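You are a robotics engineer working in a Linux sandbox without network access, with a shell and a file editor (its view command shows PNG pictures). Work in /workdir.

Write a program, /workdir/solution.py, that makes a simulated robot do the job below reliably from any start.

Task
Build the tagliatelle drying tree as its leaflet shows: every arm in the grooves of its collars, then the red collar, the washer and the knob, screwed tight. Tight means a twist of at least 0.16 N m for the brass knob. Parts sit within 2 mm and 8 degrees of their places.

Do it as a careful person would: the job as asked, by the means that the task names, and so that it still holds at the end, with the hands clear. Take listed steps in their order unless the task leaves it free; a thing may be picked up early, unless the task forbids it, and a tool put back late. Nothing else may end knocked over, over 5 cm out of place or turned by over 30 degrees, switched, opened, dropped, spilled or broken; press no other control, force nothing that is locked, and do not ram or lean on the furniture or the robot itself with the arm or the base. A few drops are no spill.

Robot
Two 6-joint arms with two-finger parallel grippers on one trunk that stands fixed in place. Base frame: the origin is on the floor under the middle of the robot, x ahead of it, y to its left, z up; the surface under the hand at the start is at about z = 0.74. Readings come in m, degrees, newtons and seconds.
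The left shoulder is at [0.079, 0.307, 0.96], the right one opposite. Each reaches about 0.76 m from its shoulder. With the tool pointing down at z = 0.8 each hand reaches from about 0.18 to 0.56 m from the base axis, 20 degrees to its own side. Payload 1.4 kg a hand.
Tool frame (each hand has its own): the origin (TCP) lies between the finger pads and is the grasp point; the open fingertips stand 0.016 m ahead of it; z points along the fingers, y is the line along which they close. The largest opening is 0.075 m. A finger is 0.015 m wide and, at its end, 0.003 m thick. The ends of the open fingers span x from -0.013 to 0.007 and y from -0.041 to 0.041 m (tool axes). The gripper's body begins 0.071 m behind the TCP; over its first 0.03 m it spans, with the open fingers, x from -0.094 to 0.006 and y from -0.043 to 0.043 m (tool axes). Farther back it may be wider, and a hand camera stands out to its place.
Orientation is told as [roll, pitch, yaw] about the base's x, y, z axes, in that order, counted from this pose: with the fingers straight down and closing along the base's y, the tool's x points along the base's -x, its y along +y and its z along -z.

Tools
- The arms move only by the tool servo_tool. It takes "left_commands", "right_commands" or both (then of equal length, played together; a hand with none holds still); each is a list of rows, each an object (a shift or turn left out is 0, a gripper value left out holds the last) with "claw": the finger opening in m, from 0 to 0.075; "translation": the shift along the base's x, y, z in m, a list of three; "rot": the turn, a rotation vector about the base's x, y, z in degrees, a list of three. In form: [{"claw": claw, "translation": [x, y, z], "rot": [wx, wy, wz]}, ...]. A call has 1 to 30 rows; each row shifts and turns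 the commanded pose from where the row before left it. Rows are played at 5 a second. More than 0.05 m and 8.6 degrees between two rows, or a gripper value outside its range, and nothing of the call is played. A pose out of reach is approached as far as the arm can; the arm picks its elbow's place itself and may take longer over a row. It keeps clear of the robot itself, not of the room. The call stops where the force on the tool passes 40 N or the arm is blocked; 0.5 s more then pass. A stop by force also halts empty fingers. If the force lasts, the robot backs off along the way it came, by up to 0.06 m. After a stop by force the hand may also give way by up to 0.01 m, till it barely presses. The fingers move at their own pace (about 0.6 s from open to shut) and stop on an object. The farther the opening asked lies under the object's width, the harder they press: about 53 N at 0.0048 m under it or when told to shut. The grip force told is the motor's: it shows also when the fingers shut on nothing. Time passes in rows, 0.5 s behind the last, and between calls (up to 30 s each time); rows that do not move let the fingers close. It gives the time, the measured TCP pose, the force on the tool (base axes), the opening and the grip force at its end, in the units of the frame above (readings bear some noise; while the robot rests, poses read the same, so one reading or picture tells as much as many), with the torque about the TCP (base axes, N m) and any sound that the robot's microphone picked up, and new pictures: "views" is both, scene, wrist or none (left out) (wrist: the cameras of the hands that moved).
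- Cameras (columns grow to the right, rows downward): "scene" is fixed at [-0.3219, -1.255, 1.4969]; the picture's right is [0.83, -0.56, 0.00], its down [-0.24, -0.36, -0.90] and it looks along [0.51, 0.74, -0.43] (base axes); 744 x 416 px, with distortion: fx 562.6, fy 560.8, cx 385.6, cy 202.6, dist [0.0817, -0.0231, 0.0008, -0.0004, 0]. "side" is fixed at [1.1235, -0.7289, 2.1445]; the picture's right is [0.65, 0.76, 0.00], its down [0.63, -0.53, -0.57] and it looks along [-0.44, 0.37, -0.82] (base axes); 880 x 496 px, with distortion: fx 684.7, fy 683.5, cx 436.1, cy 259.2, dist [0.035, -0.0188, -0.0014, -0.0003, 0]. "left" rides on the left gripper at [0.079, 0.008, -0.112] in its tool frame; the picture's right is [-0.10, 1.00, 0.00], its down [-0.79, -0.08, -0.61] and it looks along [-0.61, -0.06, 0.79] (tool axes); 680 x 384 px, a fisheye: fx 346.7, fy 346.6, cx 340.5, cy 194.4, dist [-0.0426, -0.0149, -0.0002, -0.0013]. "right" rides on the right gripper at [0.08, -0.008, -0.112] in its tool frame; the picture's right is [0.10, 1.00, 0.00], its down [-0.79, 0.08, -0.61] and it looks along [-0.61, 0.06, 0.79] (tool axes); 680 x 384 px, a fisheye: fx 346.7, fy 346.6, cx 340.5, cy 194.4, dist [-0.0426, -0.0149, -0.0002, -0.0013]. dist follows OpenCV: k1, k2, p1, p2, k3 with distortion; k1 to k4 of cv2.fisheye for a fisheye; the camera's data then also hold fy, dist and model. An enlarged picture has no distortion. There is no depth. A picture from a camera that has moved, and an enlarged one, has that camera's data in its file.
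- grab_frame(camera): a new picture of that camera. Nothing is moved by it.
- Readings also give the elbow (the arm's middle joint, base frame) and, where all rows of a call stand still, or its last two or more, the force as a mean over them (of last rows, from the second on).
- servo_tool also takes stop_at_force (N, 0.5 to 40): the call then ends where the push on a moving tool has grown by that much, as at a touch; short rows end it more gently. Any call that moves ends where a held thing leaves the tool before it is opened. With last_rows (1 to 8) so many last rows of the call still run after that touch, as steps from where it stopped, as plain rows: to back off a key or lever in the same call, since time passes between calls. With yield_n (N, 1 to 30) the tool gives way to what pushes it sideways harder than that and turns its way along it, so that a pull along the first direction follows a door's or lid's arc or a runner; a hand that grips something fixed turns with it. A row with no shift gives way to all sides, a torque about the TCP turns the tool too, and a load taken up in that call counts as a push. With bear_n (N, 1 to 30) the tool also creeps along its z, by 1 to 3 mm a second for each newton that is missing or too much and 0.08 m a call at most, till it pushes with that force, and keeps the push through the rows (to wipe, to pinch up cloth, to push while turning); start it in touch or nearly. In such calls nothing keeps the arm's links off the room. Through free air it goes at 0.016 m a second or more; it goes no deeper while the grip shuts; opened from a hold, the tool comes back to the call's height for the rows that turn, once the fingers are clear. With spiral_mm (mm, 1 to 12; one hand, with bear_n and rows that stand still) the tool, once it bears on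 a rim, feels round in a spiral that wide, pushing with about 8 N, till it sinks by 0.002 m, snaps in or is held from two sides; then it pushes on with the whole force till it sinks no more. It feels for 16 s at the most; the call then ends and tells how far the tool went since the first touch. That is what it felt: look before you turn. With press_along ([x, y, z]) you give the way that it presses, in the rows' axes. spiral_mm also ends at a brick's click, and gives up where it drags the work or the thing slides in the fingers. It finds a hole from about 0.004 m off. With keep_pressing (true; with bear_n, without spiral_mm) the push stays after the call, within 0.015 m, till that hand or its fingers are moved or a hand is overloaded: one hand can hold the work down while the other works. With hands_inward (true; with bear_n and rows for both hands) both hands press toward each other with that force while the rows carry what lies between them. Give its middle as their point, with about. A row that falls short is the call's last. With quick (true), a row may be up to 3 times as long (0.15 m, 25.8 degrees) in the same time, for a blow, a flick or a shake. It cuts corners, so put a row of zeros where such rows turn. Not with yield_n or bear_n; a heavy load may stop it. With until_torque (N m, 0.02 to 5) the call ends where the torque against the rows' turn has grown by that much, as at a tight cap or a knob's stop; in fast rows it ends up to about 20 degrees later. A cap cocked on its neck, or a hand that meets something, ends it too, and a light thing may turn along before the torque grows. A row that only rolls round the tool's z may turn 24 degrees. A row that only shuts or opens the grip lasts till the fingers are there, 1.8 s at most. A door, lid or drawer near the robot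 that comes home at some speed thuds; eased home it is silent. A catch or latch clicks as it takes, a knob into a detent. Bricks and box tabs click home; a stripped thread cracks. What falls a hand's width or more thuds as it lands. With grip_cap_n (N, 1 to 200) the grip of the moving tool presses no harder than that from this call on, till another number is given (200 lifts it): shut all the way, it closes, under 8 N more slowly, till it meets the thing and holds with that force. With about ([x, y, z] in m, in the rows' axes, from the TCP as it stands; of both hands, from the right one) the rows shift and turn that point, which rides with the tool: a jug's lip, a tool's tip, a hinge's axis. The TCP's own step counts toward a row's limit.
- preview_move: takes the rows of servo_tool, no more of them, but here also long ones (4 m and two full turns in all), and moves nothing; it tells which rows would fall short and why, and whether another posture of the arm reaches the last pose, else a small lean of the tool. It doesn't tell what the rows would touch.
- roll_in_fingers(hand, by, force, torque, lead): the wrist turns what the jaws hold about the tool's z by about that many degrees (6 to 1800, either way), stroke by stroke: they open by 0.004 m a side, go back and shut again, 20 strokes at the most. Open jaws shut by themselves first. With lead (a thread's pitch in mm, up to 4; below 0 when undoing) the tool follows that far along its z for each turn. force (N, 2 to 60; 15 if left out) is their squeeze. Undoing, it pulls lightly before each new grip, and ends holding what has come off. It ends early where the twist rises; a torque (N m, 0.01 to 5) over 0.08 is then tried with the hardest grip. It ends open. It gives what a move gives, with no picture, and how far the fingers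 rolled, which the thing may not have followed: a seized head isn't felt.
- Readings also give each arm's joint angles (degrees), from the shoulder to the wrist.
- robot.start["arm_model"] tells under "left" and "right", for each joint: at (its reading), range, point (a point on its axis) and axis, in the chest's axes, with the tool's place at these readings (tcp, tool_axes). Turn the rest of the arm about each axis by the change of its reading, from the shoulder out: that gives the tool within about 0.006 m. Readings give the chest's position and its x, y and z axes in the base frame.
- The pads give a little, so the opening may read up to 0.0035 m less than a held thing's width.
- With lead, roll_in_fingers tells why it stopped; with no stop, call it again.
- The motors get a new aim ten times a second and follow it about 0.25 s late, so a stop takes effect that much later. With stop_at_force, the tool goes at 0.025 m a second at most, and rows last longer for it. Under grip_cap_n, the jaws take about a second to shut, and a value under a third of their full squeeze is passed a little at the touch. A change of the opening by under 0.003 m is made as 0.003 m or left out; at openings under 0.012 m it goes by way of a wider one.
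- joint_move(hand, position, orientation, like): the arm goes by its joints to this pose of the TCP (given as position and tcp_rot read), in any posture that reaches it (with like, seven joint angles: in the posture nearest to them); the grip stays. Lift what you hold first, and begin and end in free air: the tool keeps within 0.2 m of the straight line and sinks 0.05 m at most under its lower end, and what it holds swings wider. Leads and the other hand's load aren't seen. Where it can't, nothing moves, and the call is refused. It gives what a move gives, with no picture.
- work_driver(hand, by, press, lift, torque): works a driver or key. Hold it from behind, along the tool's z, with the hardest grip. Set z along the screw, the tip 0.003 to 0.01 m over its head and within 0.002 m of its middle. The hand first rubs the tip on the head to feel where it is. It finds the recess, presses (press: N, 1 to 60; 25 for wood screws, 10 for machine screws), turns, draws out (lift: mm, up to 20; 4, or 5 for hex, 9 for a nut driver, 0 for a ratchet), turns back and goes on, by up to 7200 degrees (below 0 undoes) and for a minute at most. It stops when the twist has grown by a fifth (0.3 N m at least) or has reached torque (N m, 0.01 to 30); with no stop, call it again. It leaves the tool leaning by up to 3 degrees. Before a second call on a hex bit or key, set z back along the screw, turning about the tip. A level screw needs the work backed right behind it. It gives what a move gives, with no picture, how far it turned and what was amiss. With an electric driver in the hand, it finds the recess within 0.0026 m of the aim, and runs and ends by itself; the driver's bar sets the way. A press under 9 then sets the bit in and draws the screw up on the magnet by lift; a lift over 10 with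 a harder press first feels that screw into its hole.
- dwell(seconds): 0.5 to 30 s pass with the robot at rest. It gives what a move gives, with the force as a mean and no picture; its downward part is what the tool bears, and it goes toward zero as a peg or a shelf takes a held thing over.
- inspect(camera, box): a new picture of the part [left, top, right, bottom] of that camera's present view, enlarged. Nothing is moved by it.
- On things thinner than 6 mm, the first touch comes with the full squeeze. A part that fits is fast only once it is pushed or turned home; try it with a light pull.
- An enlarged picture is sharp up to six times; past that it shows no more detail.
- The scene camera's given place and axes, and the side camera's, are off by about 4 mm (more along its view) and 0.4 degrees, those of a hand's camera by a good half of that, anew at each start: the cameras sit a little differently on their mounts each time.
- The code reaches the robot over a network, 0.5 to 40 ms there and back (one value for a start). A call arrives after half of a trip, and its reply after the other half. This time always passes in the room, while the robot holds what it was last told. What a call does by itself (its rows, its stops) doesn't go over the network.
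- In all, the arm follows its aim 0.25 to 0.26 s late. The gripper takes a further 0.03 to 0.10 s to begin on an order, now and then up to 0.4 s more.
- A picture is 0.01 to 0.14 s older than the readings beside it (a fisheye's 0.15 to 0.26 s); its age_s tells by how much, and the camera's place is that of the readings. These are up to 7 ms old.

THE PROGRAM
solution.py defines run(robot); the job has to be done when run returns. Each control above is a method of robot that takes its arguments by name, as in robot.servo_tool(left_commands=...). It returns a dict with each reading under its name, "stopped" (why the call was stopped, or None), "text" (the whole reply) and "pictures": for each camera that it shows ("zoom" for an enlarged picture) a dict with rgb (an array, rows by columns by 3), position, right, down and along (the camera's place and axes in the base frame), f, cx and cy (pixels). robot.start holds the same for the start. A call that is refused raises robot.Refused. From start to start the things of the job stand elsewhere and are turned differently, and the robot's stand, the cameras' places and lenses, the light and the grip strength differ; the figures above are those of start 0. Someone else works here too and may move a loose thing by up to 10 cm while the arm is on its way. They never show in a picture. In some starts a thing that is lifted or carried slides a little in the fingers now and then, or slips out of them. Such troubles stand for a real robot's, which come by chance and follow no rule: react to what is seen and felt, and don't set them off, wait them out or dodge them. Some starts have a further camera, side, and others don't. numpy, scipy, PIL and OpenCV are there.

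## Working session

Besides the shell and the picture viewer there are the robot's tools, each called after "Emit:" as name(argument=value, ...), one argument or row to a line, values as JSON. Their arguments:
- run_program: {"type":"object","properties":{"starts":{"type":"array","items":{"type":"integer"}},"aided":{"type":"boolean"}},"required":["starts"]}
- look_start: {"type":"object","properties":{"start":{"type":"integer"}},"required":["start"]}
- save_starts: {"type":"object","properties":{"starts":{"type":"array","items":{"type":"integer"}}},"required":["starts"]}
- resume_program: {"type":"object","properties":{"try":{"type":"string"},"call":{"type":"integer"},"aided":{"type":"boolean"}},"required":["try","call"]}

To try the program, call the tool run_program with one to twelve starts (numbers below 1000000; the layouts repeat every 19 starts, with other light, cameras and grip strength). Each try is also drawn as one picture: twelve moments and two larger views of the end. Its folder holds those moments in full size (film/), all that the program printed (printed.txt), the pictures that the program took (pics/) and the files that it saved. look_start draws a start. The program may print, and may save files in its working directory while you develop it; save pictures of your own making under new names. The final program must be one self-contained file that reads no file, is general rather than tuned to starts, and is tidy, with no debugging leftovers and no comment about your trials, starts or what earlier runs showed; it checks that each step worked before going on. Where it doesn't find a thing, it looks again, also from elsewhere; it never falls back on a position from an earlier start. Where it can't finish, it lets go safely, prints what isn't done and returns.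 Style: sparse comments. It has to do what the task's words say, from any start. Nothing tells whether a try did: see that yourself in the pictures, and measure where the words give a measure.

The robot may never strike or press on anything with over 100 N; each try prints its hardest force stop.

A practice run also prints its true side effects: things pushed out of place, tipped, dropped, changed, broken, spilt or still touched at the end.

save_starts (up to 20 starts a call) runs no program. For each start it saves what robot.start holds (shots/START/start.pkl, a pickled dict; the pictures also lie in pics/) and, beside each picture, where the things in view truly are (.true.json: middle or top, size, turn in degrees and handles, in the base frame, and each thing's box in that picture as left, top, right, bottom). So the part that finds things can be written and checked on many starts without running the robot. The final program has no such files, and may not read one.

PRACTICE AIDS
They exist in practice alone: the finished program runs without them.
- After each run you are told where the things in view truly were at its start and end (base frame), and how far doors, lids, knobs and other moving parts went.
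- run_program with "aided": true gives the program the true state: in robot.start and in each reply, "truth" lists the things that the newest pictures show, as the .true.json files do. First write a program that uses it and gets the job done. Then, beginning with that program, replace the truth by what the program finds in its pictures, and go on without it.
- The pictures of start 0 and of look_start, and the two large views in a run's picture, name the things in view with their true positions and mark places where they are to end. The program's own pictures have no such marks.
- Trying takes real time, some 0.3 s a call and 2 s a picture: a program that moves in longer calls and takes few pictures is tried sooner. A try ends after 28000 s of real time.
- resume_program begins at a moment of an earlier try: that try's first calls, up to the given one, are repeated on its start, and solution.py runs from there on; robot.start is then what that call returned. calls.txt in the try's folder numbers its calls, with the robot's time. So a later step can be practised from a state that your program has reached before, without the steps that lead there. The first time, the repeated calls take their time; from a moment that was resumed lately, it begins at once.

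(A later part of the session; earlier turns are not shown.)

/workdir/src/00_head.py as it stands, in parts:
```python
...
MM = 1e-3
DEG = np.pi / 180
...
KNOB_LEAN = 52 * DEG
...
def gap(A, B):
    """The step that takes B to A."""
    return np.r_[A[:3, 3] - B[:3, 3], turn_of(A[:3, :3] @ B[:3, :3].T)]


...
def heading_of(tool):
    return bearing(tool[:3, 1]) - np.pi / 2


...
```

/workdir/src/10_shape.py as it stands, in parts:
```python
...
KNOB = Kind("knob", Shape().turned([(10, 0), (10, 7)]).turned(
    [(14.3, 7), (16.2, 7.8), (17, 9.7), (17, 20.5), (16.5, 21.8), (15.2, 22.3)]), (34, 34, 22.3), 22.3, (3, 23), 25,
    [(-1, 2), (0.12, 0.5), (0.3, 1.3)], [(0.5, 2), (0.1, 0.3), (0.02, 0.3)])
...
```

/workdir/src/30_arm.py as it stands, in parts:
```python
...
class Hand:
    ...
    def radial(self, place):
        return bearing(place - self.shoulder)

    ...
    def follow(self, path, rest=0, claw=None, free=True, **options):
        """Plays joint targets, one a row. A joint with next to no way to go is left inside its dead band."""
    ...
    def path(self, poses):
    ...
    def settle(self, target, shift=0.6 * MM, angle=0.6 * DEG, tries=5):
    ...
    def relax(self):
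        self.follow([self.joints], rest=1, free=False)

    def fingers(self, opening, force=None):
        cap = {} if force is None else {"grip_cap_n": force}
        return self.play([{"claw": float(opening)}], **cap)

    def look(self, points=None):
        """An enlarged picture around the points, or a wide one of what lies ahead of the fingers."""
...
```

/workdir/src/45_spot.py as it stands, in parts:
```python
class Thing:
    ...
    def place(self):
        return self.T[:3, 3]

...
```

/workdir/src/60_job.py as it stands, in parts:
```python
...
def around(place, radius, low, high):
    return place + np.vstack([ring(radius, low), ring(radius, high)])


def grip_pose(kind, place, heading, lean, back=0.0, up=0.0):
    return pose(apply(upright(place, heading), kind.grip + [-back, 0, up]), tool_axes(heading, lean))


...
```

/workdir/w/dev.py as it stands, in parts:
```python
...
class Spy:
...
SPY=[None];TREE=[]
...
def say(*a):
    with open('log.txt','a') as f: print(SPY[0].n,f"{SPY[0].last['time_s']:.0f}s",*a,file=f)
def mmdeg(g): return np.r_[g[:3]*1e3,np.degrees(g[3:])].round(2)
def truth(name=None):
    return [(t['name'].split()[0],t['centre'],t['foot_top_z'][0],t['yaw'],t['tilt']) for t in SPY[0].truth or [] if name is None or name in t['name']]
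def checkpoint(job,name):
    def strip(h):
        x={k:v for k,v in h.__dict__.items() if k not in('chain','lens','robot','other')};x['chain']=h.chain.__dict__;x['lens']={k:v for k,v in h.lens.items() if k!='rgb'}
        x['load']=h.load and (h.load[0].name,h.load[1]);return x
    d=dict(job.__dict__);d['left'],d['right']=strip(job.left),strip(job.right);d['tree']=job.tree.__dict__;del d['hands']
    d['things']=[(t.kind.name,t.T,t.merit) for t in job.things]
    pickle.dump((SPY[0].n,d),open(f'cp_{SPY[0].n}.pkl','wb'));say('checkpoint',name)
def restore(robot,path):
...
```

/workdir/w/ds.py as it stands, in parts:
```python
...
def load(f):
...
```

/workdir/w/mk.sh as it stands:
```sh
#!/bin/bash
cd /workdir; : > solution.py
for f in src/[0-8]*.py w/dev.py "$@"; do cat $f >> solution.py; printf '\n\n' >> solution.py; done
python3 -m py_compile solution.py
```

```bash
cd /workdir; ls runs | tail -8; for r in runs/028* runs/027* runs/026*; do echo == $r; ls $r; cut -c1-330 $r/log.txt | tail -30; done; tail -12 runs/025_start38/calls.txt | cut -c1-250; cut -c1-400 runs/025_start38/log.txt | tail -30
```

```text
021_start38
022_start38
023_start38
024_start38
025_start38
026_start38
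027_start38
028_start38
== runs/028_start38
calls.txt
film
film.png
log.txt
printed.txt
solution.py
0 1315s r [{'claw': 0.047}, {'translation': [0, 0, 0]}, {'translation': [0, 0, 0]}] {} 1316.3 [0.4524, -0.1222, 1.0184] [1.2, -50.0, 28.8] 0.0468 ["ow 1 (row 1: the arm can't take that pose from this posture; short by 0.0 m and 3.0 degrees)"]
0 1315s r [{'translation': [0, 0, 0]}, {'translation': [0, 0, 0]}] {} 1317.3 [0.4524, -0.1222, 1.0184] [1.2, -50.0, 28.8] 0.0468 []
0 1315s r [{'translation': [0, 0, 0.0001]}, {'translation': [0, 0, 0]}] {} 1318.2 [0.4545, -0.1205, 1.0303] [1.1, -50.7, 29.0] 0.0468 []
0 1315s r [{'claw': 0}] {'grip_cap_n': 45} 1320.1 [0.456, -0.1195, 1.0339] [0.9, -51.2, 29.1] 0.0005 []
0 1315s r [{'claw': 0.047}] {} 1321.0 [0.456, -0.1195, 1.034] [0.9, -51.2, 29.1] 0.0473 []
0 1315s r [{'translation': [0, 0, 0.0001]}, {'translation': [0, 0, 0]}] {} 1322.0 [0.456, -0.1194, 1.0339] [0.9, -51.2, 29.1] 0.0473 []
0 1315s r [{'claw': 0}] {'grip_cap_n': 20} 1325.3 [0.456, -0.1193, 1.034] [0.9, -51.2, 29.1] 0.0 []
0 1315s r [{'claw': 0.047}] {} 1326.4 [0.456, -0.1193, 1.034] [0.9, -51.2, 29.1] 0.0466 []
0 1315s r [{'translation': [0, 0, 0.0001]}, {'translation': [0, 0, 0]}] {} 1327.4 [0.456, -0.1192, 1.0341] [0.9, -51.2, 29.1] 0.0466 []
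0 1315s r [{'claw': 0}] {'grip_cap_n': 45} 1329.3 [0.456, -0.1191, 1.0341] [0.9, -51.2, 29.1] 0.0 []
0 1315s r [{'claw': 0.047, 'translation': [0, 0, 0.0001]}, {'translation': [0, 0, 0]}, {'translation': [0, 0, 0]}] {} 1330.8 [0.456, -0.1191, 1.0341] [0.9, -51.2, 29.1] 0.047 []
0 1315s r [{'translation': [0, 0, 0]}] {} 1331.6 [0.456, -0.119, 1.0342] [0.9, -51.2, 29.1] 0.047 []
0 1315s l [{'claw': 0.005}] {} 1332.8 [0.456, -0.119, 1.0342] [0.9, -51.2, 29.1] 0.047 []
0 1315s r [{'claw': 0}] {'grip_cap_n': 45} 1334.5 [0.4559, -0.119, 1.0343] [0.9, -51.2, 29.1] 0.0005 []
0 1315s r [{'claw': 0.047}] {} 1335.5 [0.4559, -0.1189, 1.0342] [0.9, -51.2, 29.2] 0.047 []
0 1315s r [{'translation': [0, 0, 0.0001]}, {'translation': [0, 0, 0]}] {} 1336.4 [0.456, -0.1188, 1.0341] [0.9, -51.2, 29.2] 0.047 []
0 1315s l [{'translation': [0.01, 0.02, 0.03]}, {'translation': [0.01, 0.02, 0.03]}, {'translation': [0.01, 0.02, 0.03]}] {} 1337.5 [0.4559, -0.1188, 1.0341] [0.9, -51.2, 29.2] 0.047 []
0 1315s r [{'claw': 0}] {'grip_cap_n': 45} 1339.3 [0.4559, -0.1187, 1.0342] [0.9, -51.2, 29.2] 0.0 []
0 1315s r [{'claw': 0.047}] {} 1340.4 [0.4559, -0.1187, 1.0342] [0.9, -51.2, 29.2] 0.0468 []
0 1315s r [{'translation': [0, 0, 0.0001]}, {'translation': [0, 0, 0]}] {} 1341.3 [0.4559, -0.1186, 1.0342] [0.9, -51.2, 29.2] 0.0468 []
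== runs/027_start38
calls.txt
film
film.png
log.txt
printed.txt
solution.py
0 1315s [{'claw': 0.047}] every row is in reach
0 1315s [{'claw': 0.047, 'translation': [0, 0, 0.001]}] every row is in reach
0 1315s [{'translation': [0, 0, 0]}] every row is in reach
0 1315s [{'rot': [0, 0, -3]}] every row is in reach
0 1315s [{'rot': [0, 0, 1]}] every row is in reach
0 1315s [{'rot': [0, 0, 3]}] every row is in reach
0 1315s [{'translation': [0, 0, 0]}] [1.2, -50.1, 28.8] [22.5, 0.8, 0.0, 106.8, 22.5, 84.0, -4.0] []
0 1315s [{'claw': 0.047}] [1.2, -50.0, 28.8] [22.5, 0.9, 0.0, 106.7, 22.6, 83.9, -4.1] ["right hand out of reach, approached as far as the arm can: row 1 (row 1: the arm can't take that pose from this posture; short by 0.0 m and 3.0 degrees)"]
0 1315s [{'translation': [0, 0, 0]}] [1.2, -50.0, 28.8] [22.5, 0.9, 0.0, 106.7, 22.6, 83.9, -4.1] []
0 1315s [{'rot': [0, 0, 3]}] [1.0, -51.2, 30.9] [22.2, 0.9, 0.0, 104.2, 24.1, 82.2, -5.5] []
0 1315s [{'rot': [0, 0, -3]}] [0.9, -50.6, 30.2] [22.5, 0.9, 0.0, 104.2, 24.6, 83.2, -4.9] []
== runs/026_start38
calls.txt
film
film.png
log.txt
pics
printed.txt
solution.py
576 1309s 0.033 24 {'stopped': None, 'text': 'every row is in reach', 'every row is in reach': ''}
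576 1309s 0.047 24 {'stopped': None, 'text': 'every row is in reach', 'every row is in reach': ''}
576 1309s 0.075 24 {'stopped': None, 'text': 'every row is in reach', 'every row is in reach': ''}
576 1309s [(52, 52), (48, 47), (44, 45), (40, 45), (36, 41), (32, 42), (28, 41), (24, 39), (20, 37), (16, 34), (12, 30), (8, 28), (4, 23), (0, 20), (-4, 18), (-8, 16), (-12, 14), (-16, 12), (-20, 9), (-24, 5), (-28, 2), (-32, -2), (-36, -3), (-40, -5)]
570 1304.3 s servo_tool
571 1306.6 s servo_tool
572 1307.8 s servo_tool
573 1309.0 s servo_tool
574 1309.0 s inspect
575 1309.1 s grab_frame
576 1309.2 s inspect
577 1310.4 s servo_tool
578 1311.9 s servo_tool
579 1313.4 s servo_tool
580 1315.0 s servo_tool
581 1316.3 s servo_tool
569 1299s brace 2.0907423599399313 [ -2.97 113.56 220.  ] -79.88099010959776 42.0
573 1309s [ 6.4 -3.  -0.1] ((1.0, -17.0), ([0.452, -0.12], 162.0), -47.0, -41.0)
575 1309s 56.0 3.999999999999999
576 1309s checkpoint braced
580 1315s stroke 0.0329 [-0.56  0.16  0.32 -0.09  0.95  0.42] [(0.1, -33.0), (0.14, -51.0), (0.12, -68.0)] ((1.0, -68.0), ([0.452, -0.12], 162.0), -47.0, -41.0) [ 5.4 -2.   0.2]
581 1316s Traceback (most recent call last):
  File "solution.py", line 1889, in run
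    hand.fingers(0.047)
    ~~~~~~~~~~~~^^^^^^^
  File "solution.py", line 767, in fingers
    return self.play([{"claw": float(opening)}], **cap)
           ~~~~~~~~~^^^^^^^^^^^^^^^^^^^^^^^^^^^^^^^^^^^
  File "solution.py", line 619, in play
    raise Setback(f"the {self.side} hand fell short: {reply['stopped'] or 'out of reach'}")
<run_path>.Setback: the right hand fell short: out of reach
```

```bash
cd /workdir; cat > w/t16.py <<'E'
import pickle,numpy as np,sys
from scipy.spatial.transform import Rotation as R
np.set_printoptions(precision=2,suppress=True,linewidth=200)
n,d=pickle.load(open('runs/025_start38/cp_576.pkl','rb'))
aim=d['right']['aim'].copy();print(np.degrees(d['right']['bias']),np.degrees(d['right']['band']),d['right']['adrift'])
for k,name,kw,r in pickle.load(open('runs/025_start38/log.pkl','rb')):
    if k<=576 or name!='servo_tool': continue
    for row in kw.get('right_commands',[]):
        aim[:3,3]+=row.get('translation',[0,0,0]);aim[:3,:3]=R.from_rotvec(np.radians(row.get('rot',[0,0,0]))).as_matrix()@aim[:3,:3]
    ax=R.from_euler('xyz',r['right_tcp_rot'],degrees=True).as_matrix()@np.diag([-1,1,-1.])
    print(k,(aim[:3,3]-r['right_position'])*1e3,np.degrees(R.from_matrix(aim[:3,:3]@ax.T).as_rotvec()),r['right_force'],r['right_moment'],r['right_joint angles'])
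print(r['text'])
E
python3 w/t16.py
```

```text
[-0.03 -0.56  0.12 -0.52 -0.38  0.03] [0.33 0.98 0.38 0.89 0.48 0.66] False
577 [ 0.52 -0.02 -1.16] [ 0.51 -0.01  0.18] [-8.4, 1.7, -0.3] [-0.05, -0.07, -0.16] [10.6, 18.8, 0.0, 81.5, 56.4, 41.3, -58.5]
578 [0.66 1.92 9.77] [ 0.79 -2.37 -0.85] [7.6, -1.0, 2.1] [0.07, -0.01, 0.1] [13.3, 9.6, 0.0, 95.0, 37.9, 51.5, -37.2]
579 [ 0.53  2.02 10.55] [ 1.1  -2.58 -1.16] [6.0, -0.7, 2.4] [0.0, -0.01, 0.14] [17.3, 3.5, 0.0, 103.4, 26.7, 66.2, -19.5]
580 [ 0.48  2.48 11.02] [ 1.44 -3.02 -0.67] [7.1, 1.3, 1.9] [-0.01, 0.2, 0.12] [22.5, 0.8, 0.0, 106.8, 22.5, 84.0, -4.1]
581 [ 0.28  3.18 11.62] [ 1.49 -3.11 -0.57] [-1.4, -0.6, 0.1] [0.0, -0.02, 0.04] [22.4, 0.9, 0.0, 106.7, 22.6, 83.9, -4.1]
time_s: 1316.3
left_position: [0.4536, -0.0208, 0.9676]
left_tcp_rot: [9.9, -42.5, -90.5]
left_force: [5.5, -2.0, -0.5]
left_mean force: [5.88, -2.31, 0.01]
left_moment: [-0.01, 0.03, -0.08]
left_opening: 0.0
left_grasp_force: 40.6
left_joint angles: [33.5, 28.1, 0.0, 78.8, 38.2, 62.4, -44.2]
left_elbow: [0.1799, 0.22, 1.1928]
right_position: [0.4524, -0.1223, 1.0185]
right_tcp_rot: [1.2, -50.0, 28.8]
right_force: [-1.4, -0.6, 0.1]
right_mean force: [-0.07, 0.1, -0.5]
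right_moment: [0.0, -0.02, 0.04]
right_opening: 0.0468
right_grasp_force: 0.0
right_joint angles: [22.4, 0.9, 0.0, 106.7, 22.6, 83.9, -4.1]
right_elbow: [0.082, -0.2907, 1.2241]
right hand out of reach, approached as far as the arm can: row 1 (row 1: the arm can't take that pose from this posture; short by 0.0 m and 3.0 degrees)
right joints allow a turn about the tool's z of: [120.0, -110.0]
chest position: [0.0002, 0.0001, 0.9599]
chest axes: [[1.0, 0.0, 0.0], [0.0, 1.0, 0.0], [0.0, 0.0, 1.0]]
```

```bash
cd /workdir; cat > w/x6.py <<'E'
def kt():
    t=[t for t in SPY[0].truth if 'knob' in t['name']];f=truth('marble');r=truth('red');w=truth('washer')
    return (t and (t[0]['foot_top_z'][0],t[0]['yaw']),f and (f[0][1][:2],f[0][3]),r and r[0][3],w and w[0][3])
def arc(hand,place,a,b,lean):
    n=int(abs(b-a)/(7*DEG))+1
    return hand.path([grip_pose(KNOB,place,h,lean) for h in np.linspace(a,b,n+1)[1:]])
def run(robot):
    robot=SPY[0]=Spy(robot)
    try:
        job=restore(robot,'/workdir/runs/025_start38/cp_576.pkl');tree=job.tree;hand=job.right
        lean=KNOB_LEAN;radial=hand.radial(tree.place);place=np.r_[tree.place[:2],0.9993]
        a,b=radial+56*DEG,radial+4*DEG
        for k in range(14):
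            hand.fingers(0,45);hs=np.linspace(a,b,3);out=[]
            for h0,h1 in zip(hs,hs[1:]):
                hand.follow(arc(hand,place,h0,h1,lean),rest=2,free=False);out.append((robot.last['right_moment'][2],kt()[0][1]))
            g=mmdeg(gap(hand.tool,grip_pose(KNOB,place,b,lean)));op=hand.opening
            hand.relax()
            hand.fingers(0.047)
            hand.look(around(place,.03,-.03,.03))
            say('stroke',op,g,out,kt(),job.left.force)
            hand.follow(arc(hand,place,b,a,lean),rest=2)
            checkpoint(job,'stroke')
            if out[-1][0]>.7: break
    except Exception: say(traceback.format_exc());print(traceback.format_exc()[-600:])
    finally: pickle.dump(robot.log,open('log.pkl','wb'))
E
w/mk.sh w/x6.py
```

```text
(no output)
```

Emit:
resume_program(
  try="025_start38",
  call=576,
  aided=true,
)

```text
start 38: the program ran to its end; ended at 1441 s after 98 calls; force stops 0; side effects: tree knob is still touched; picture: runs/029_start38/film.png
truly, at the start (base frame, m): marble tree foot middle [0.503, -0.122, 0.876], turned 166.0 degrees; drying arm middle [0.433, 0.272, 0.761], turned 1.0 degrees; drying arm middle [0.434, 0.224, 0.761], turned 1.0 degrees; drying arm middle [0.436, 0.176, 0.761], turned 1.0 degrees; drying arm middle [0.437, 0.128, 0.761], turned 1.0 degrees; drying arm middle [0.438, 0.08, 0.761], turned 1.0 degrees; drying arm middle [0.439, 0.032, 0.761], turned 1.0 degrees; grooved collar middle [0.436, -0.557, 0.751], turned 37.0 degrees; grooved collar middle [0.613, -0.492, 0.751], turned -81.0 degrees; grooved collar middle [0.394, -0.301, 0.756], turned -133.0 degrees; grooved collar middle [0.414, -0.429, 0.756], turned -145.0 degrees; grooved collar middle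 [0.323, -0.329, 0.756], turned -106.0 degrees; red top collar middle [0.487, -0.317, 0.752], turned -70.0 degrees; wide washer middle [0.343, -0.385, 0.755], turned -90.0 degrees; brass knob middle [0.351, -0.465, 0.756], turned 100.0 degrees; drying arm tray middle [0.436, 0.152, 0.748], turned -89.0 degrees
truly, at the end (base frame, m): marble tree foot middle [0.441, -0.119, 0.876], turned 151.0 degrees; drying arm middle [0.441, -0.119, 0.981], turned -59.0 degrees; drying arm middle [0.441, -0.119, 0.957], turned -88.0 degrees; drying arm middle [0.44, -0.12, 0.933], turned -120.0 degrees; drying arm middle [0.441, -0.119, 0.862], turned -30.0 degrees; drying arm middle [0.441, -0.119, 0.91], turned 30.0 degrees; drying arm middle [0.441, -0.119, 0.886], turned 1.0 degrees; grooved collar middle [0.441, -0.119, 0.945], turned 76.0 degrees; grooved collar middle [0.441, -0.119, 0.969], turned -73.0 degrees; grooved collar middle [0.441, -0.119, 0.874], turned -14.0 degrees; grooved collar middle [0.441, -0.119, 0.921], turned -134.0 degrees; grooved collar middle [0.441, -0.119, 0.898], turned -164.0 degrees; red top collar middle [0.441, -0.119, 0.99], turned -60.0 degrees; wide washer middle [0.441, -0.12, 0.998], turned -56.0 degrees; brass knob middle [0.441, -0.119, 1.01], turned -96.0 degrees; drying arm tray middle [0.436, 0.152, 0.748], turned -89.0 degrees
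```

```bash
cd /workdir; cut -c1-300 runs/029_start38/log.txt | grep -v checkpoint; cat runs/029_start38/printed.txt | head
```

```text
582 1316s stroke 0.0329 [-0.42 -0.03  0.22  0.03  0.57  0.97] [(0.09, -42.0), (0.12, -68.0)] ((1.0, -68.0), ([0.452, -0.12], 162.0), -47.0, -41.0) [ 5.7 -1.9 -0.2]
589 1325s stroke 0.0331 [ 0.07  0.27  0.74 -0.37  0.31  1.05] [(0.07, -93.0), (0.13, -119.0)] ((1.0, -119.0), ([0.452, -0.12], 162.0), -47.0, -41.0) [ 5.4 -2.1  1.5]
596 1334s stroke 0.0324 [-0.11  0.28  1.75 -0.72  0.18  1.08] [(0.11, -142.0), (0.15, -168.0)] ((0.999, -168.0), ([0.452, -0.12], 162.0), -47.0, -41.0) [ 4.7 -2.4 -0.8]
603 1343s stroke 0.0326 [-0.46  0.18  1.71 -0.22  0.46  0.59] [(0.11, 166.0), (0.11, 140.0)] ((0.999, 140.0), ([0.452, -0.12], 162.0), -47.0, -41.0) [ 4.5 -2.2 -0.7]
610 1352s stroke 0.0331 [ 0.13  0.57  0.68 -0.15  0.31  0.75] [(0.13, 114.0), (0.12, 88.0)] ((0.999, 88.0), ([0.452, -0.12], 162.0), -47.0, -41.0) [ 3.4 -1.7  0.5]
617 1361s stroke 0.0329 [-0.03  0.59  0.72 -0.66  0.29  1.04] [(0.12, 64.0), (0.14, 37.0)] ((0.999, 37.0), ([0.452, -0.12], 162.0), -47.0, -41.0) [ 3.2 -2.1  0.7]
624 1371s stroke 0.0324 [ 0.74  0.8   0.91 -0.06  0.32  0.68] [(0.08, 12.0), (0.12, -14.0)] ((0.999, -14.0), ([0.452, -0.12], 162.0), -47.0, -41.0) [ 3.  -0.8 -0.3]
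631 1380s stroke 0.0329 [ 0.22  0.44  0.74 -0.2   0.38  0.95] [(0.16, -40.0), (0.24, -66.0)] ((0.999, -66.0), ([0.452, -0.12], 162.0), -49.0, -45.0) [ 2.3 -1.8  0.5]
638 1389s stroke 0.0326 [-7.74  2.7   1.54 -0.53  1.15  3.43] [(0.53, -78.0), (0.63, -96.0)] ((0.999, -96.0), ([0.441, -0.119], 151.0), -60.0, -56.0) [ 2.5 -1.6 -0.2]
645 1399s stroke 0.0 [ 2.8   3.98  9.6   1.21 -1.16  0.54] [(0.06, -96.0), (0.1, -96.0)] ((0.999, -96.0), ([0.441, -0.119], 151.0), -60.0, -56.0) [ 2.4 -1.8  0.2]
652 1409s stroke 0.0 [ 2.8   3.51  9.58  1.14 -1.4   0.71] [(0.1, -96.0), (0.12, -96.0)] ((0.999, -96.0), ([0.441, -0.119], 151.0), -60.0, -56.0) [ 2.4 -1.7 -0.6]
659 1419s stroke 0.0 [ 3.01  3.73  9.22  0.84 -1.04  0.65] [(0.04, -96.0), (0.09, -96.0)] ((0.999, -96.0), ([0.441, -0.119], 151.0), -60.0, -56.0) [ 1.8 -1.3 -0.8]
666 1428s stroke 0.0 [ 2.65  4.29  9.66  1.06 -1.26  0.53] [(0.08, -96.0), (0.08, -96.0)] ((0.999, -96.0), ([0.441, -0.119], 151.0), -60.0, -56.0) [ 2.   0.  -0.8]
673 1438s stroke 0.0 [ 2.17  4.04  9.9   0.83 -1.46  0.6 ] [(0.12, -96.0), (0.08, -96.0)] ((0.999, -96.0), ([0.441, -0.119], 151.0), -60.0, -56.0) [ 0.9 -1.4 -1.3]
```

```bash
cd /workdir; ls runs/029_start38 | grep cp_; cat > w/x6.py <<'E'
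def kt():
    t=[t for t in SPY[0].truth if 'knob' in t['name']];f=truth('marble');r=truth('red');w=truth('washer')
    return (t and (t[0]['foot_top_z'][0],t[0]['yaw']),f and (f[0][1][:2],f[0][3]),r and r[0][3],w and w[0][3])
def arc(hand,place,a,b,lean,step=7):
    n=int(abs(b-a)/(step*DEG))+1
    return hand.path([grip_pose(KNOB,place,h,lean) for h in np.linspace(a,b,n+1)[1:]])
def run(robot):
    robot=SPY[0]=Spy(robot)
    try:
        job=restore(robot,'/workdir/runs/029_start38/cp_618.pkl');tree=job.tree;hand=job.right
        lean=KNOB_LEAN;radial=hand.radial(tree.place);place=np.r_[tree.place[:2],0.9993]
        a,b=radial+56*DEG,radial+4*DEG
        for tq in (.1,.1,.1,.15,.2,.2,.25,.3):
            hand.fingers(0,45);m0=robot.last['right_moment'];t0=robot.last['time_s']
            try: hand.follow(arc(hand,place,a,b,lean,3),rest=2,free=False,until_torque=tq)
            except Setback as s: say(robot.last['text'].split('\n')[-4:])
            m=robot.last['right_moment'];f=hand.force;turned=(a-heading_of(hand.tool))/DEG;t1=robot.last['time_s']
            hand.look(around(place,.03,-.03,.03));k1=kt()
            hand.relax()
            hand.fingers(0.047)
            hand.look(around(place,.03,-.03,.03))
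            say('stroke',tq,f'{turned:.1f} {t1-t0:.1f}s',m0,m,f,k1,kt(),job.left.force)
            hand.follow(arc(hand,place,heading_of(hand.tool),a,lean),rest=2);hand.settle(grip_pose(KNOB,place,a,lean),MM,DEG,3)
            say('back',mmdeg(gap(hand.tool,grip_pose(KNOB,place,a,lean))))
    except Exception: say(traceback.format_exc());print(traceback.format_exc()[-600:])
    finally: pickle.dump(robot.log,open('log.pkl','wb'))
E
w/mk.sh w/x6.py
```

```text
cp_583.pkl
cp_590.pkl
cp_597.pkl
cp_604.pkl
cp_611.pkl
cp_618.pkl
cp_625.pkl
cp_632.pkl
cp_639.pkl
cp_646.pkl
cp_653.pkl
cp_660.pkl
cp_667.pkl
cp_674.pkl
```

Emit:
resume_program(
  try="029_start38",
  call=618,
  aided=true,
)

```text
start 38: the program ran to its end; ended at 1442 s after 71 calls; force stops 0; side effects: none; picture: runs/030_start38/film.png
truly, at the start (base frame, m): marble tree foot middle [0.503, -0.122, 0.876], turned 166.0 degrees; drying arm middle [0.433, 0.272, 0.761], turned 1.0 degrees; drying arm middle [0.434, 0.224, 0.761], turned 1.0 degrees; drying arm middle [0.436, 0.176, 0.761], turned 1.0 degrees; drying arm middle [0.437, 0.128, 0.761], turned 1.0 degrees; drying arm middle [0.438, 0.08, 0.761], turned 1.0 degrees; drying arm middle [0.439, 0.032, 0.761], turned 1.0 degrees; grooved collar middle [0.436, -0.557, 0.751], turned 37.0 degrees; grooved collar middle [0.613, -0.492, 0.751], turned -81.0 degrees; grooved collar middle [0.394, -0.301, 0.756], turned -133.0 degrees; grooved collar middle [0.414, -0.429, 0.756], turned -145.0 degrees; grooved collar middle [0.323, -0.329, 0.756], turned -106.0 degrees; red top collar middle [0.487, -0.317, 0.752], turned -70.0 degrees; wide washer middle [0.343, -0.385, 0.755], turned -90.0 degrees; brass knob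 middle [0.351, -0.465, 0.756], turned 100.0 degrees; drying arm tray middle [0.436, 0.152, 0.748], turned -89.0 degrees
truly, at the end (base frame, m): marble tree foot middle [0.452, -0.12, 0.876], turned 162.0 degrees; drying arm middle [0.453, -0.12, 0.981], turned -51.0 degrees; drying arm middle [0.452, -0.12, 0.957], turned -79.0 degrees; drying arm middle [0.452, -0.12, 0.933], turned -110.0 degrees; drying arm middle [0.453, -0.12, 0.862], turned -19.0 degrees; drying arm middle [0.452, -0.119, 0.91], turned 40.0 degrees; drying arm middle [0.452, -0.12, 0.886], turned 12.0 degrees; grooved collar middle [0.452, -0.119, 0.945], turned 85.0 degrees; grooved collar middle [0.452, -0.119, 0.969], turned -65.0 degrees; grooved collar middle [0.452, -0.12, 0.874], turned -3.0 degrees; grooved collar middle [0.452, -0.12, 0.921], turned -124.0 degrees; grooved collar middle [0.452, -0.119, 0.898], turned -154.0 degrees; red top collar middle [0.452, -0.12, 0.99], turned -52.0 degrees; wide washer middle [0.452, -0.12, 0.998], turned -49.0 degrees; brass knob middle [0.452, -0.12, 1.01], turned -79.0 degrees; drying arm tray middle [0.436, 0.152, 0.748], turned -89.0 degrees
```

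```bash
cd /workdir; cut -c1-420 runs/030_start38/log.txt | grep -v checkpoint; cat runs/030_start38/printed.txt | head
```

```text
624 1374s stroke 0.1 51.3 7.3s [-0.07, -0.06, -0.08] [-0.13, 0.21, 0.09] [7.  2.6 1.7] ((0.999, -14.0), ([0.452, -0.12], 162.0), -47.0, -41.0) ((0.999, -15.0), ([0.452, -0.12], 162.0), -47.0, -41.0) [ 3.1 -2.  -0.4]
625 1377s back [ 0.47  0.06  0.61 -0.18 -0.02 -0.09]
627 1380s   [stop stopped in row 4 (right hand): the torque grew by the amount asked; the commanded pose is now the measured one ]
627 1380s ["right joints allow a turn about the tool's z of: [180.0, -60.0]", 'chest position: [0.0002, 0.0001, 0.9599]', 'chest axes: [[1.0, 0.0, -0.0001], [0.0, 1.0, 0.0], [0.0001, 0.0, 1.0]]', 'stopped in row 4 (right hand): the torque grew by the amount asked; the commanded pose is now the measured one']
631 1382s stroke 0.1 4.3 1.2s [-0.02, -0.12, -0.02] [0.03, 0.19, -0.13] [-5.6  1.7 -0.2] ((0.999, -19.0), ([0.452, -0.12], 162.0), -47.0, -42.0) ((0.999, -19.0), ([0.452, -0.12], 162.0), -47.0, -41.0) [ 0.1 -0.6 -0.9]
635 1386s back [-2.04  1.6  -2.47  0.35  0.44  1.2 ]
637 1395s   [stop stopped in row 18 (right hand): the torque grew by the amount asked; the commanded pose is now the measured one ]
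637 1395s ["right joints allow a turn about the tool's z of: [130.0, -110.0]", 'chest position: [0.0003, 0.0001, 0.9599]', 'chest axes: [[1.0, 0.0, -0.0001], [0.0, 1.0, 0.0], [0.0001, 0.0, 1.0]]', 'stopped in row 18 (right hand): the torque grew by the amount asked; the commanded pose is now the measured one']
641 1397s stroke 0.1 48.0 7.5s [0.1, 0.04, 0.04] [0.09, 0.02, -0.02] [-0.3  0.  -0.3] ((0.999, -69.0), ([0.452, -0.12], 162.0), -52.0, -49.0) ((0.999, -69.0), ([0.452, -0.12], 162.0), -52.0, -49.0) [ 0.4 -0.5  0.4]
645 1403s back [-0.53 -0.74 -2.73 -0.31  0.57  0.33]
647 1405s   [stop stopped in row 3 (right hand): the torque grew by the amount asked; the commanded pose is now the measured one ]
647 1405s ["right joints allow a turn about the tool's z of: [180.0, -60.0]", 'chest position: [0.0002, 0.0001, 0.9599]', 'chest axes: [[1.0, 0.0, 0.0], [0.0, 1.0, 0.0], [0.0, 0.0, 1.0]]', 'stopped in row 3 (right hand): the torque grew by the amount asked; the commanded pose is now the measured one']
651 1408s stroke 0.15 2.7 1.1s [0.09, 0.04, 0.08] [0.04, -0.09, -0.39] [-7.9  1.6 -0.2] ((0.999, -71.0), ([0.452, -0.12], 162.0), -52.0, -49.0) ((0.999, -71.0), ([0.452, -0.12], 162.0), -52.0, -49.0) [-0.8 -0.3 -1. ]
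655 1412s back [-1.02  0.75  1.38  0.15 -0.14  1.1 ]
657 1414s   [stop stopped in row 3 (right hand): the torque grew by the amount asked; the commanded pose is now the measured one ]
657 1414s ["right joints allow a turn about the tool's z of: [180.0, -50.0]", 'chest position: [0.0002, 0.0001, 0.9599]', 'chest axes: [[1.0, 0.0, 0.0], [0.0, 1.0, -0.0001], [0.0, 0.0001, 1.0]]', 'stopped in row 3 (right hand): the torque grew by the amount asked; the commanded pose is now the measured one']
661 1416s stroke 0.2 1.7 1.0s [0.05, 0.17, 0.14] [0.0, -0.08, -0.43] [-8.   2.3 -0.2] ((0.999, -74.0), ([0.452, -0.12], 162.0), -52.0, -49.0) ((0.999, -74.0), ([0.452, -0.12], 162.0), -52.0, -49.0) [ 0.   0.2 -0.3]
665 1421s back [-0.77  1.58 -0.12  0.07 -0.32  0.94]
667 1423s   [stop stopped in row 3 (right hand): the torque grew by the amount asked; the commanded pose is now the measured one ]
667 1423s ["right joints allow a turn about the tool's z of: [180.0, -50.0]", 'chest position: [0.0002, 0.0002, 0.9599]', 'chest axes: [[1.0, 0.0, 0.0], [0.0, 1.0, -0.0001], [0.0, 0.0001, 1.0]]', 'stopped in row 3 (right hand): the torque grew by the amount asked; the commanded pose is now the measured one']
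671 1426s stroke 0.2 0.9 1.0s [0.14, 0.0, 0.09] [-0.04, -0.13, -0.31] [-7.8  1.2  0.2] ((0.999, -76.0), ([0.452, -0.12], 162.0), -52.0, -49.0) ((0.999, -75.0), ([0.452, -0.12], 162.0), -52.0, -49.0) [ 1.1 -0.6  0.6]
673 1428s back [ 0.79 -0.3   0.39 -0.32 -0.18  0.69]
675 1430s   [stop stopped in row 3 (right hand): the torque grew by the amount asked; the commanded pose is now the measured one ]
675 1430s ["right joints allow a turn about the tool's z of: [180.0, -50.0]", 'chest position: [0.0002, 0.0001, 0.9599]', 'chest axes: [[1.0, 0.0, 0.0], [0.0, 1.0, -0.0001], [0.0, 0.0001, 1.0]]', 'stopped in row 3 (right hand): the torque grew by the amount asked; the commanded pose is now the measured one']
679 1432s stroke 0.25 0.9 1.0s [0.04, 0.0, 0.06] [-0.05, 0.0, -0.35] [-7.3  1.9  0.2] ((0.999, -77.0), ([0.452, -0.12], 162.0), -52.0, -49.0) ((0.999, -77.0), ([0.452, -0.12], 162.0), -52.0, -49.0) [-0.1 -0.3 -0.7]
681 1435s back [ 0.16  0.63 -0.02  0.01  0.31  0.65]
683 1437s   [stop stopped in row 3 (right hand): the torque grew by the amount asked; the commanded pose is now the measured one ]
683 1437s ["right joints allow a turn about the tool's z of: [180.0, -60.0]", 'chest position: [0.0002, 0.0001, 0.9599]', 'chest axes: [[1.0, 0.0, 0.0], [0.0, 1.0, 0.0], [0.0, 0.0, 1.0]]', 'stopped in row 3 (right hand): the torque grew by the amount asked; the commanded pose is now the measured one']
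687 1440s stroke 0.3 1.6 1.1s [-0.01, 0.26, 0.18] [-0.05, 0.03, -0.35] [-6.8  0.9 -0.5] ((0.999, -79.0), ([0.452, -0.12], 162.0), -52.0, -49.0) ((0.999, -79.0), ([0.452, -0.12], 162.0), -52.0, -49.0) [-0.7  0.2  0.4]
689 1442s back [-0.01  0.9   0.59  0.46  0.02  0.87]
```

```bash
cd /workdir; cut -c1-260 runs/023_start38/log.txt | sed -n '1,60p'
```

```text
458 1019s survey t0.68 k0.83
458 1019s grasp [  0.35 -40.    42.     0.     0.    56.     4.3 ]
460 1023s close 0.84 [-1.68  1.3   1.79  1.93  3.07  0.19]
462 1027s gripped 0.0331 [-0.2  -0.19 -1.58 -0.02 -0.04 -0.05]
464 1029s load 0.87 [ 0.71 -0.02 -0.11  0.01 -0.18  0.35] tilt 0.7 open 0.0331
464 1029s checkpoint knob
464 1029s range 45.0 -65.0
469 1052s load 0.83 [ 0.46 -0.07 -0.2   0.05  0.07 -0.38] tilt 1.3 open 0.0331
469 1052s   rod 0.65 0.70 [ 0.69  0.52 -0.4 ] [-0.29  0.59  0.76]
470 1052s   rod 0.66 0.89 [ 0.34 -0.05 -0.83] [ 0.03 -0.75  0.65]
470 1052s side 0.89 170 depth 1.03 hole [-3.48  1.52  5.43]
472 1057s load 0.85 [ 0.27  0.05 -0.    0.01 -0.32 -0.44] tilt 1.5 open 0.0331
472 1057s   rod 0.64 0.75 [ 0.29  0.85 -0.63] [-0.21  0.6   0.94]
473 1057s   rod 0.66 0.90 [ 0.17  0.37 -0.56] [ 0.08 -0.77  0.68]
473 1057s side 0.89 171 depth 0.62 hole [-2.71  0.65  5.7 ]
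475 1061s load 0.86 [ 0.38 -0.05 -0.15 -0.04 -0.11  0.85] tilt 1.4 open 0.0331
475 1061s   rod 0.63 0.73 [ 0.86  0.23 -0.33] [-0.28  0.62  0.87]
476 1061s   rod 0.65 0.90 [ 0.22  0.29 -0.75] [ 0.06 -0.75  0.65]
476 1061s side 0.88 169 depth 0.14 hole [-2.26  2.11  5.85]
478 1066s load 0.85 [ 0.16 -0.01 -0.07  0.03 -0.04  0.63] tilt 1.4 open 0.0331
478 1066s   rod 0.65 0.72 [ 0.77  0.96 -0.57] [-0.33  0.58  0.83]
479 1066s   rod 0.65 0.89 [ 0.41  0.15 -0.79] [ 0.07 -0.81  0.71]
479 1066s side 0.88 172 depth 0.15 hole [-1.92  2.21  6.15]
481 1070s load 0.86 [-0.31  0.03  0.16 -0.01  0.09 -1.25] tilt 2.1 open 0.0331
481 1070s   rod 0.63 0.67 [ 0.63  0.6  -0.28] [-0.31  0.43  0.8 ]
482 1070s   rod 0.64 0.90 [ 0.24  0.43 -0.59] [ 0.09 -0.76  0.67]
482 1070s side 0.86 172 depth 0.10 hole [-0.44  0.18  7.21]
482 1070s checkpoint lined
483 1072s (([0.453, -0.12, 1.022], [1.01, 1.034], -121.0, 1), ([0.452, -0.12, 0.876], 0.74, 162.0, 0)) [-2.7 -1.1 -0.1]
484 1072s load 0.83 [-0.11 -0.15 -0.07 -0.1   0.03  0.13] tilt 0.7 open 0.0331
484 1072s   rod 0.68 0.64 [ 0.71  1.   -0.49] [-0.45 -0.02  0.  ]
485 1072s   rod 0.66 0.86 [ 0.89  0.14 -0.77] [-0.37 -0.14  0.  ]
485 1072s side 0.85 168 depth -0.32 hole [ 0.23 -0.76 -1.36]
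485 1072s (([0.453, -0.12, 1.022], [1.01, 1.034], -121.0, 1), ([0.452, -0.12, 0.876], 0.74, 162.0, 0))
486 1077s checkpoint pressed
487 1082s glide [ 0.56 -0.57  1.17  0.3   0.42  0.74] [-2.8 -5.  -4. ]
487 1082s (([0.452, -0.12, 1.018], [1.007, 1.03], 129.0, 0), ([0.452, -0.12, 0.876], 0.74, 162.0, 0)) [-0.05, 0.31, 0.15]
488 1082s load 0.84 [-0.41  0.17  0.09  0.08 -0.56  0.14] tilt 0.1 open 0.0329
488 1082s (([0.452, -0.12, 1.018], [1.007, 1.03], 129.0, 0), ([0.452, -0.12, 0.876], 0.74, 162.0, 0))
488 1082s checkpoint turned
489 1083s glide [ 0.37 -0.57 -7.47  0.1   0.42 -0.69] [ -8.4  -7.9 -10.4]
490 1083s load 0.84 [-0.07  0.03  0.03  0.06 -0.3   0.19] tilt 0.2 open 0.0329
490 1083s pulled (([0.452, -0.12, 1.018], [1.007, 1.03], 127.0, 0), ([0.452, -0.12, 0.877], 0.74, 162.0, 0)) [ -8.4  -7.9 -10.4]
491 1084s glide [ 0.77 -0.97 -0.57  0.06  0.04 -0.69] [5.5 4.9 3.7]
492 1086s open (([0.452, -0.12, 1.018], [1.007, 1.03], 127.0, 0), ([0.452, -0.12, 0.876], 0.74, 162.0, 0))
494 1092s back [ 1.49  1.47  3.17  0.13 -0.61 -0.15] [-0.04, -0.06, -0.08] (([0.452, -0.12, 1.018], [1.007, 1.03], 127.0, 0), ([0.452, -0.12, 0.876], 0.74, 162.0, 0))
496 1098s stroke 0.0324 [ 1.62 -0.98  2.65 -0.2  -0.15  0.67] [-0.06, 0.11, 0.12] (([0.452, -0.12, 1.018], [1.006, 1.029], 17.0, 0), ([0.452, -0.12, 0.876], 0.74, 162.0, 0))
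498 1104s back [ 2.54  0.33  3.39  0.29 -0.84 -0.14] [-0.05, -0.02, -0.04] (([0.452, -0.12, 1.018], [1.006, 1.029], 18.0, 0), ([0.452, -0.12, 0.876], 0.74, 162.0, 0))
500 1109s stroke 0.0331 [ 0.11 -0.36  2.25 -0.28  0.06  0.66] [-0.09, 0.11, 0.13] (([0.452, -0.12, 1.017], [1.006, 1.029], -92.0, 0), ([0.452, -0.12, 0.876], 0.74, 162.0, 0))
502 1115s back [ 0.    0.83  1.69  0.11 -0.37  0.02] [-0.07, -0.06, -0.07] (([0.452, -0.12, 1.017], [1.006, 1.029], -92.0, 0), ([0.452, -0.12, 0.876], 0.74, 162.0, 0))
504 1121s stroke 0.0326 [ 0.75 -0.66  1.04 -0.19  0.41  0.75] [-0.1, 0.06, 0.15] (([0.452, -0.12, 1.017], [1.006, 1.029], 161.0, 0), ([0.452, -0.12, 0.876], 0.74, 162.0, 0))
506 1127s back [ 0.22  0.31  0.73 -0.21 -0.17 -0.15] [-0.07, -0.05, -0.08] (([0.452, -0.12, 1.017], [1.006, 1.029], 161.0, 0), ([0.452, -0.12, 0.876], 0.74, 162.0, 0))
508 1133s stroke 0.0326 [ 0.24 -0.07  0.75 -0.25  0.43  0.78] [-0.05, 0.15, 0.08] (([0.452, -0.12, 1.017], [1.005, 1.028], 50.0, 0), ([0.452, -0.12, 0.876], 0.74, 162.0, 0))
510 1138s back [-0.09  0.31 -0.14  0.03 -0.02  0.15] [-0.07, -0.04, -0.1] (([0.452, -0.12, 1.017], [1.005, 1.028], 50.0, 0), ([0.452, -0.12, 0.876], 0.74, 162.0, 0))
512 1144s stroke 0.0331 [ 0.07 -0.35 -0.58 -0.12  0.49  0.76] [-0.13, 0.16, 0.12] (([0.452, -0.12, 1.016], [1.005, 1.028], -59.0, 0), ([0.452, -0.12, 0.876], 0.74, 162.0, 0))
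514 1149s back [-0.88  0.5  -0.31 -0.14 -0.26  0.05] [-0.05, -0.06, -0.06] (([0.452, -0.12, 1.016], [1.005, 1.028], -59.0, 0), ([0.452, -0.12, 0.876], 0.74, 162.0, 0))
516 1155s stroke 0.0324 [ 0.85 -0.58  0.09 -0.39  0.54  0.61] [-0.09, 0.13, 0.12] (([0.452, -0.12, 1.016], [1.004, 1.027], -167.0, 0), ([0.452, -0.12, 0.876], 0.74, 162.0, 0))
517 1156s checkpoint six
```

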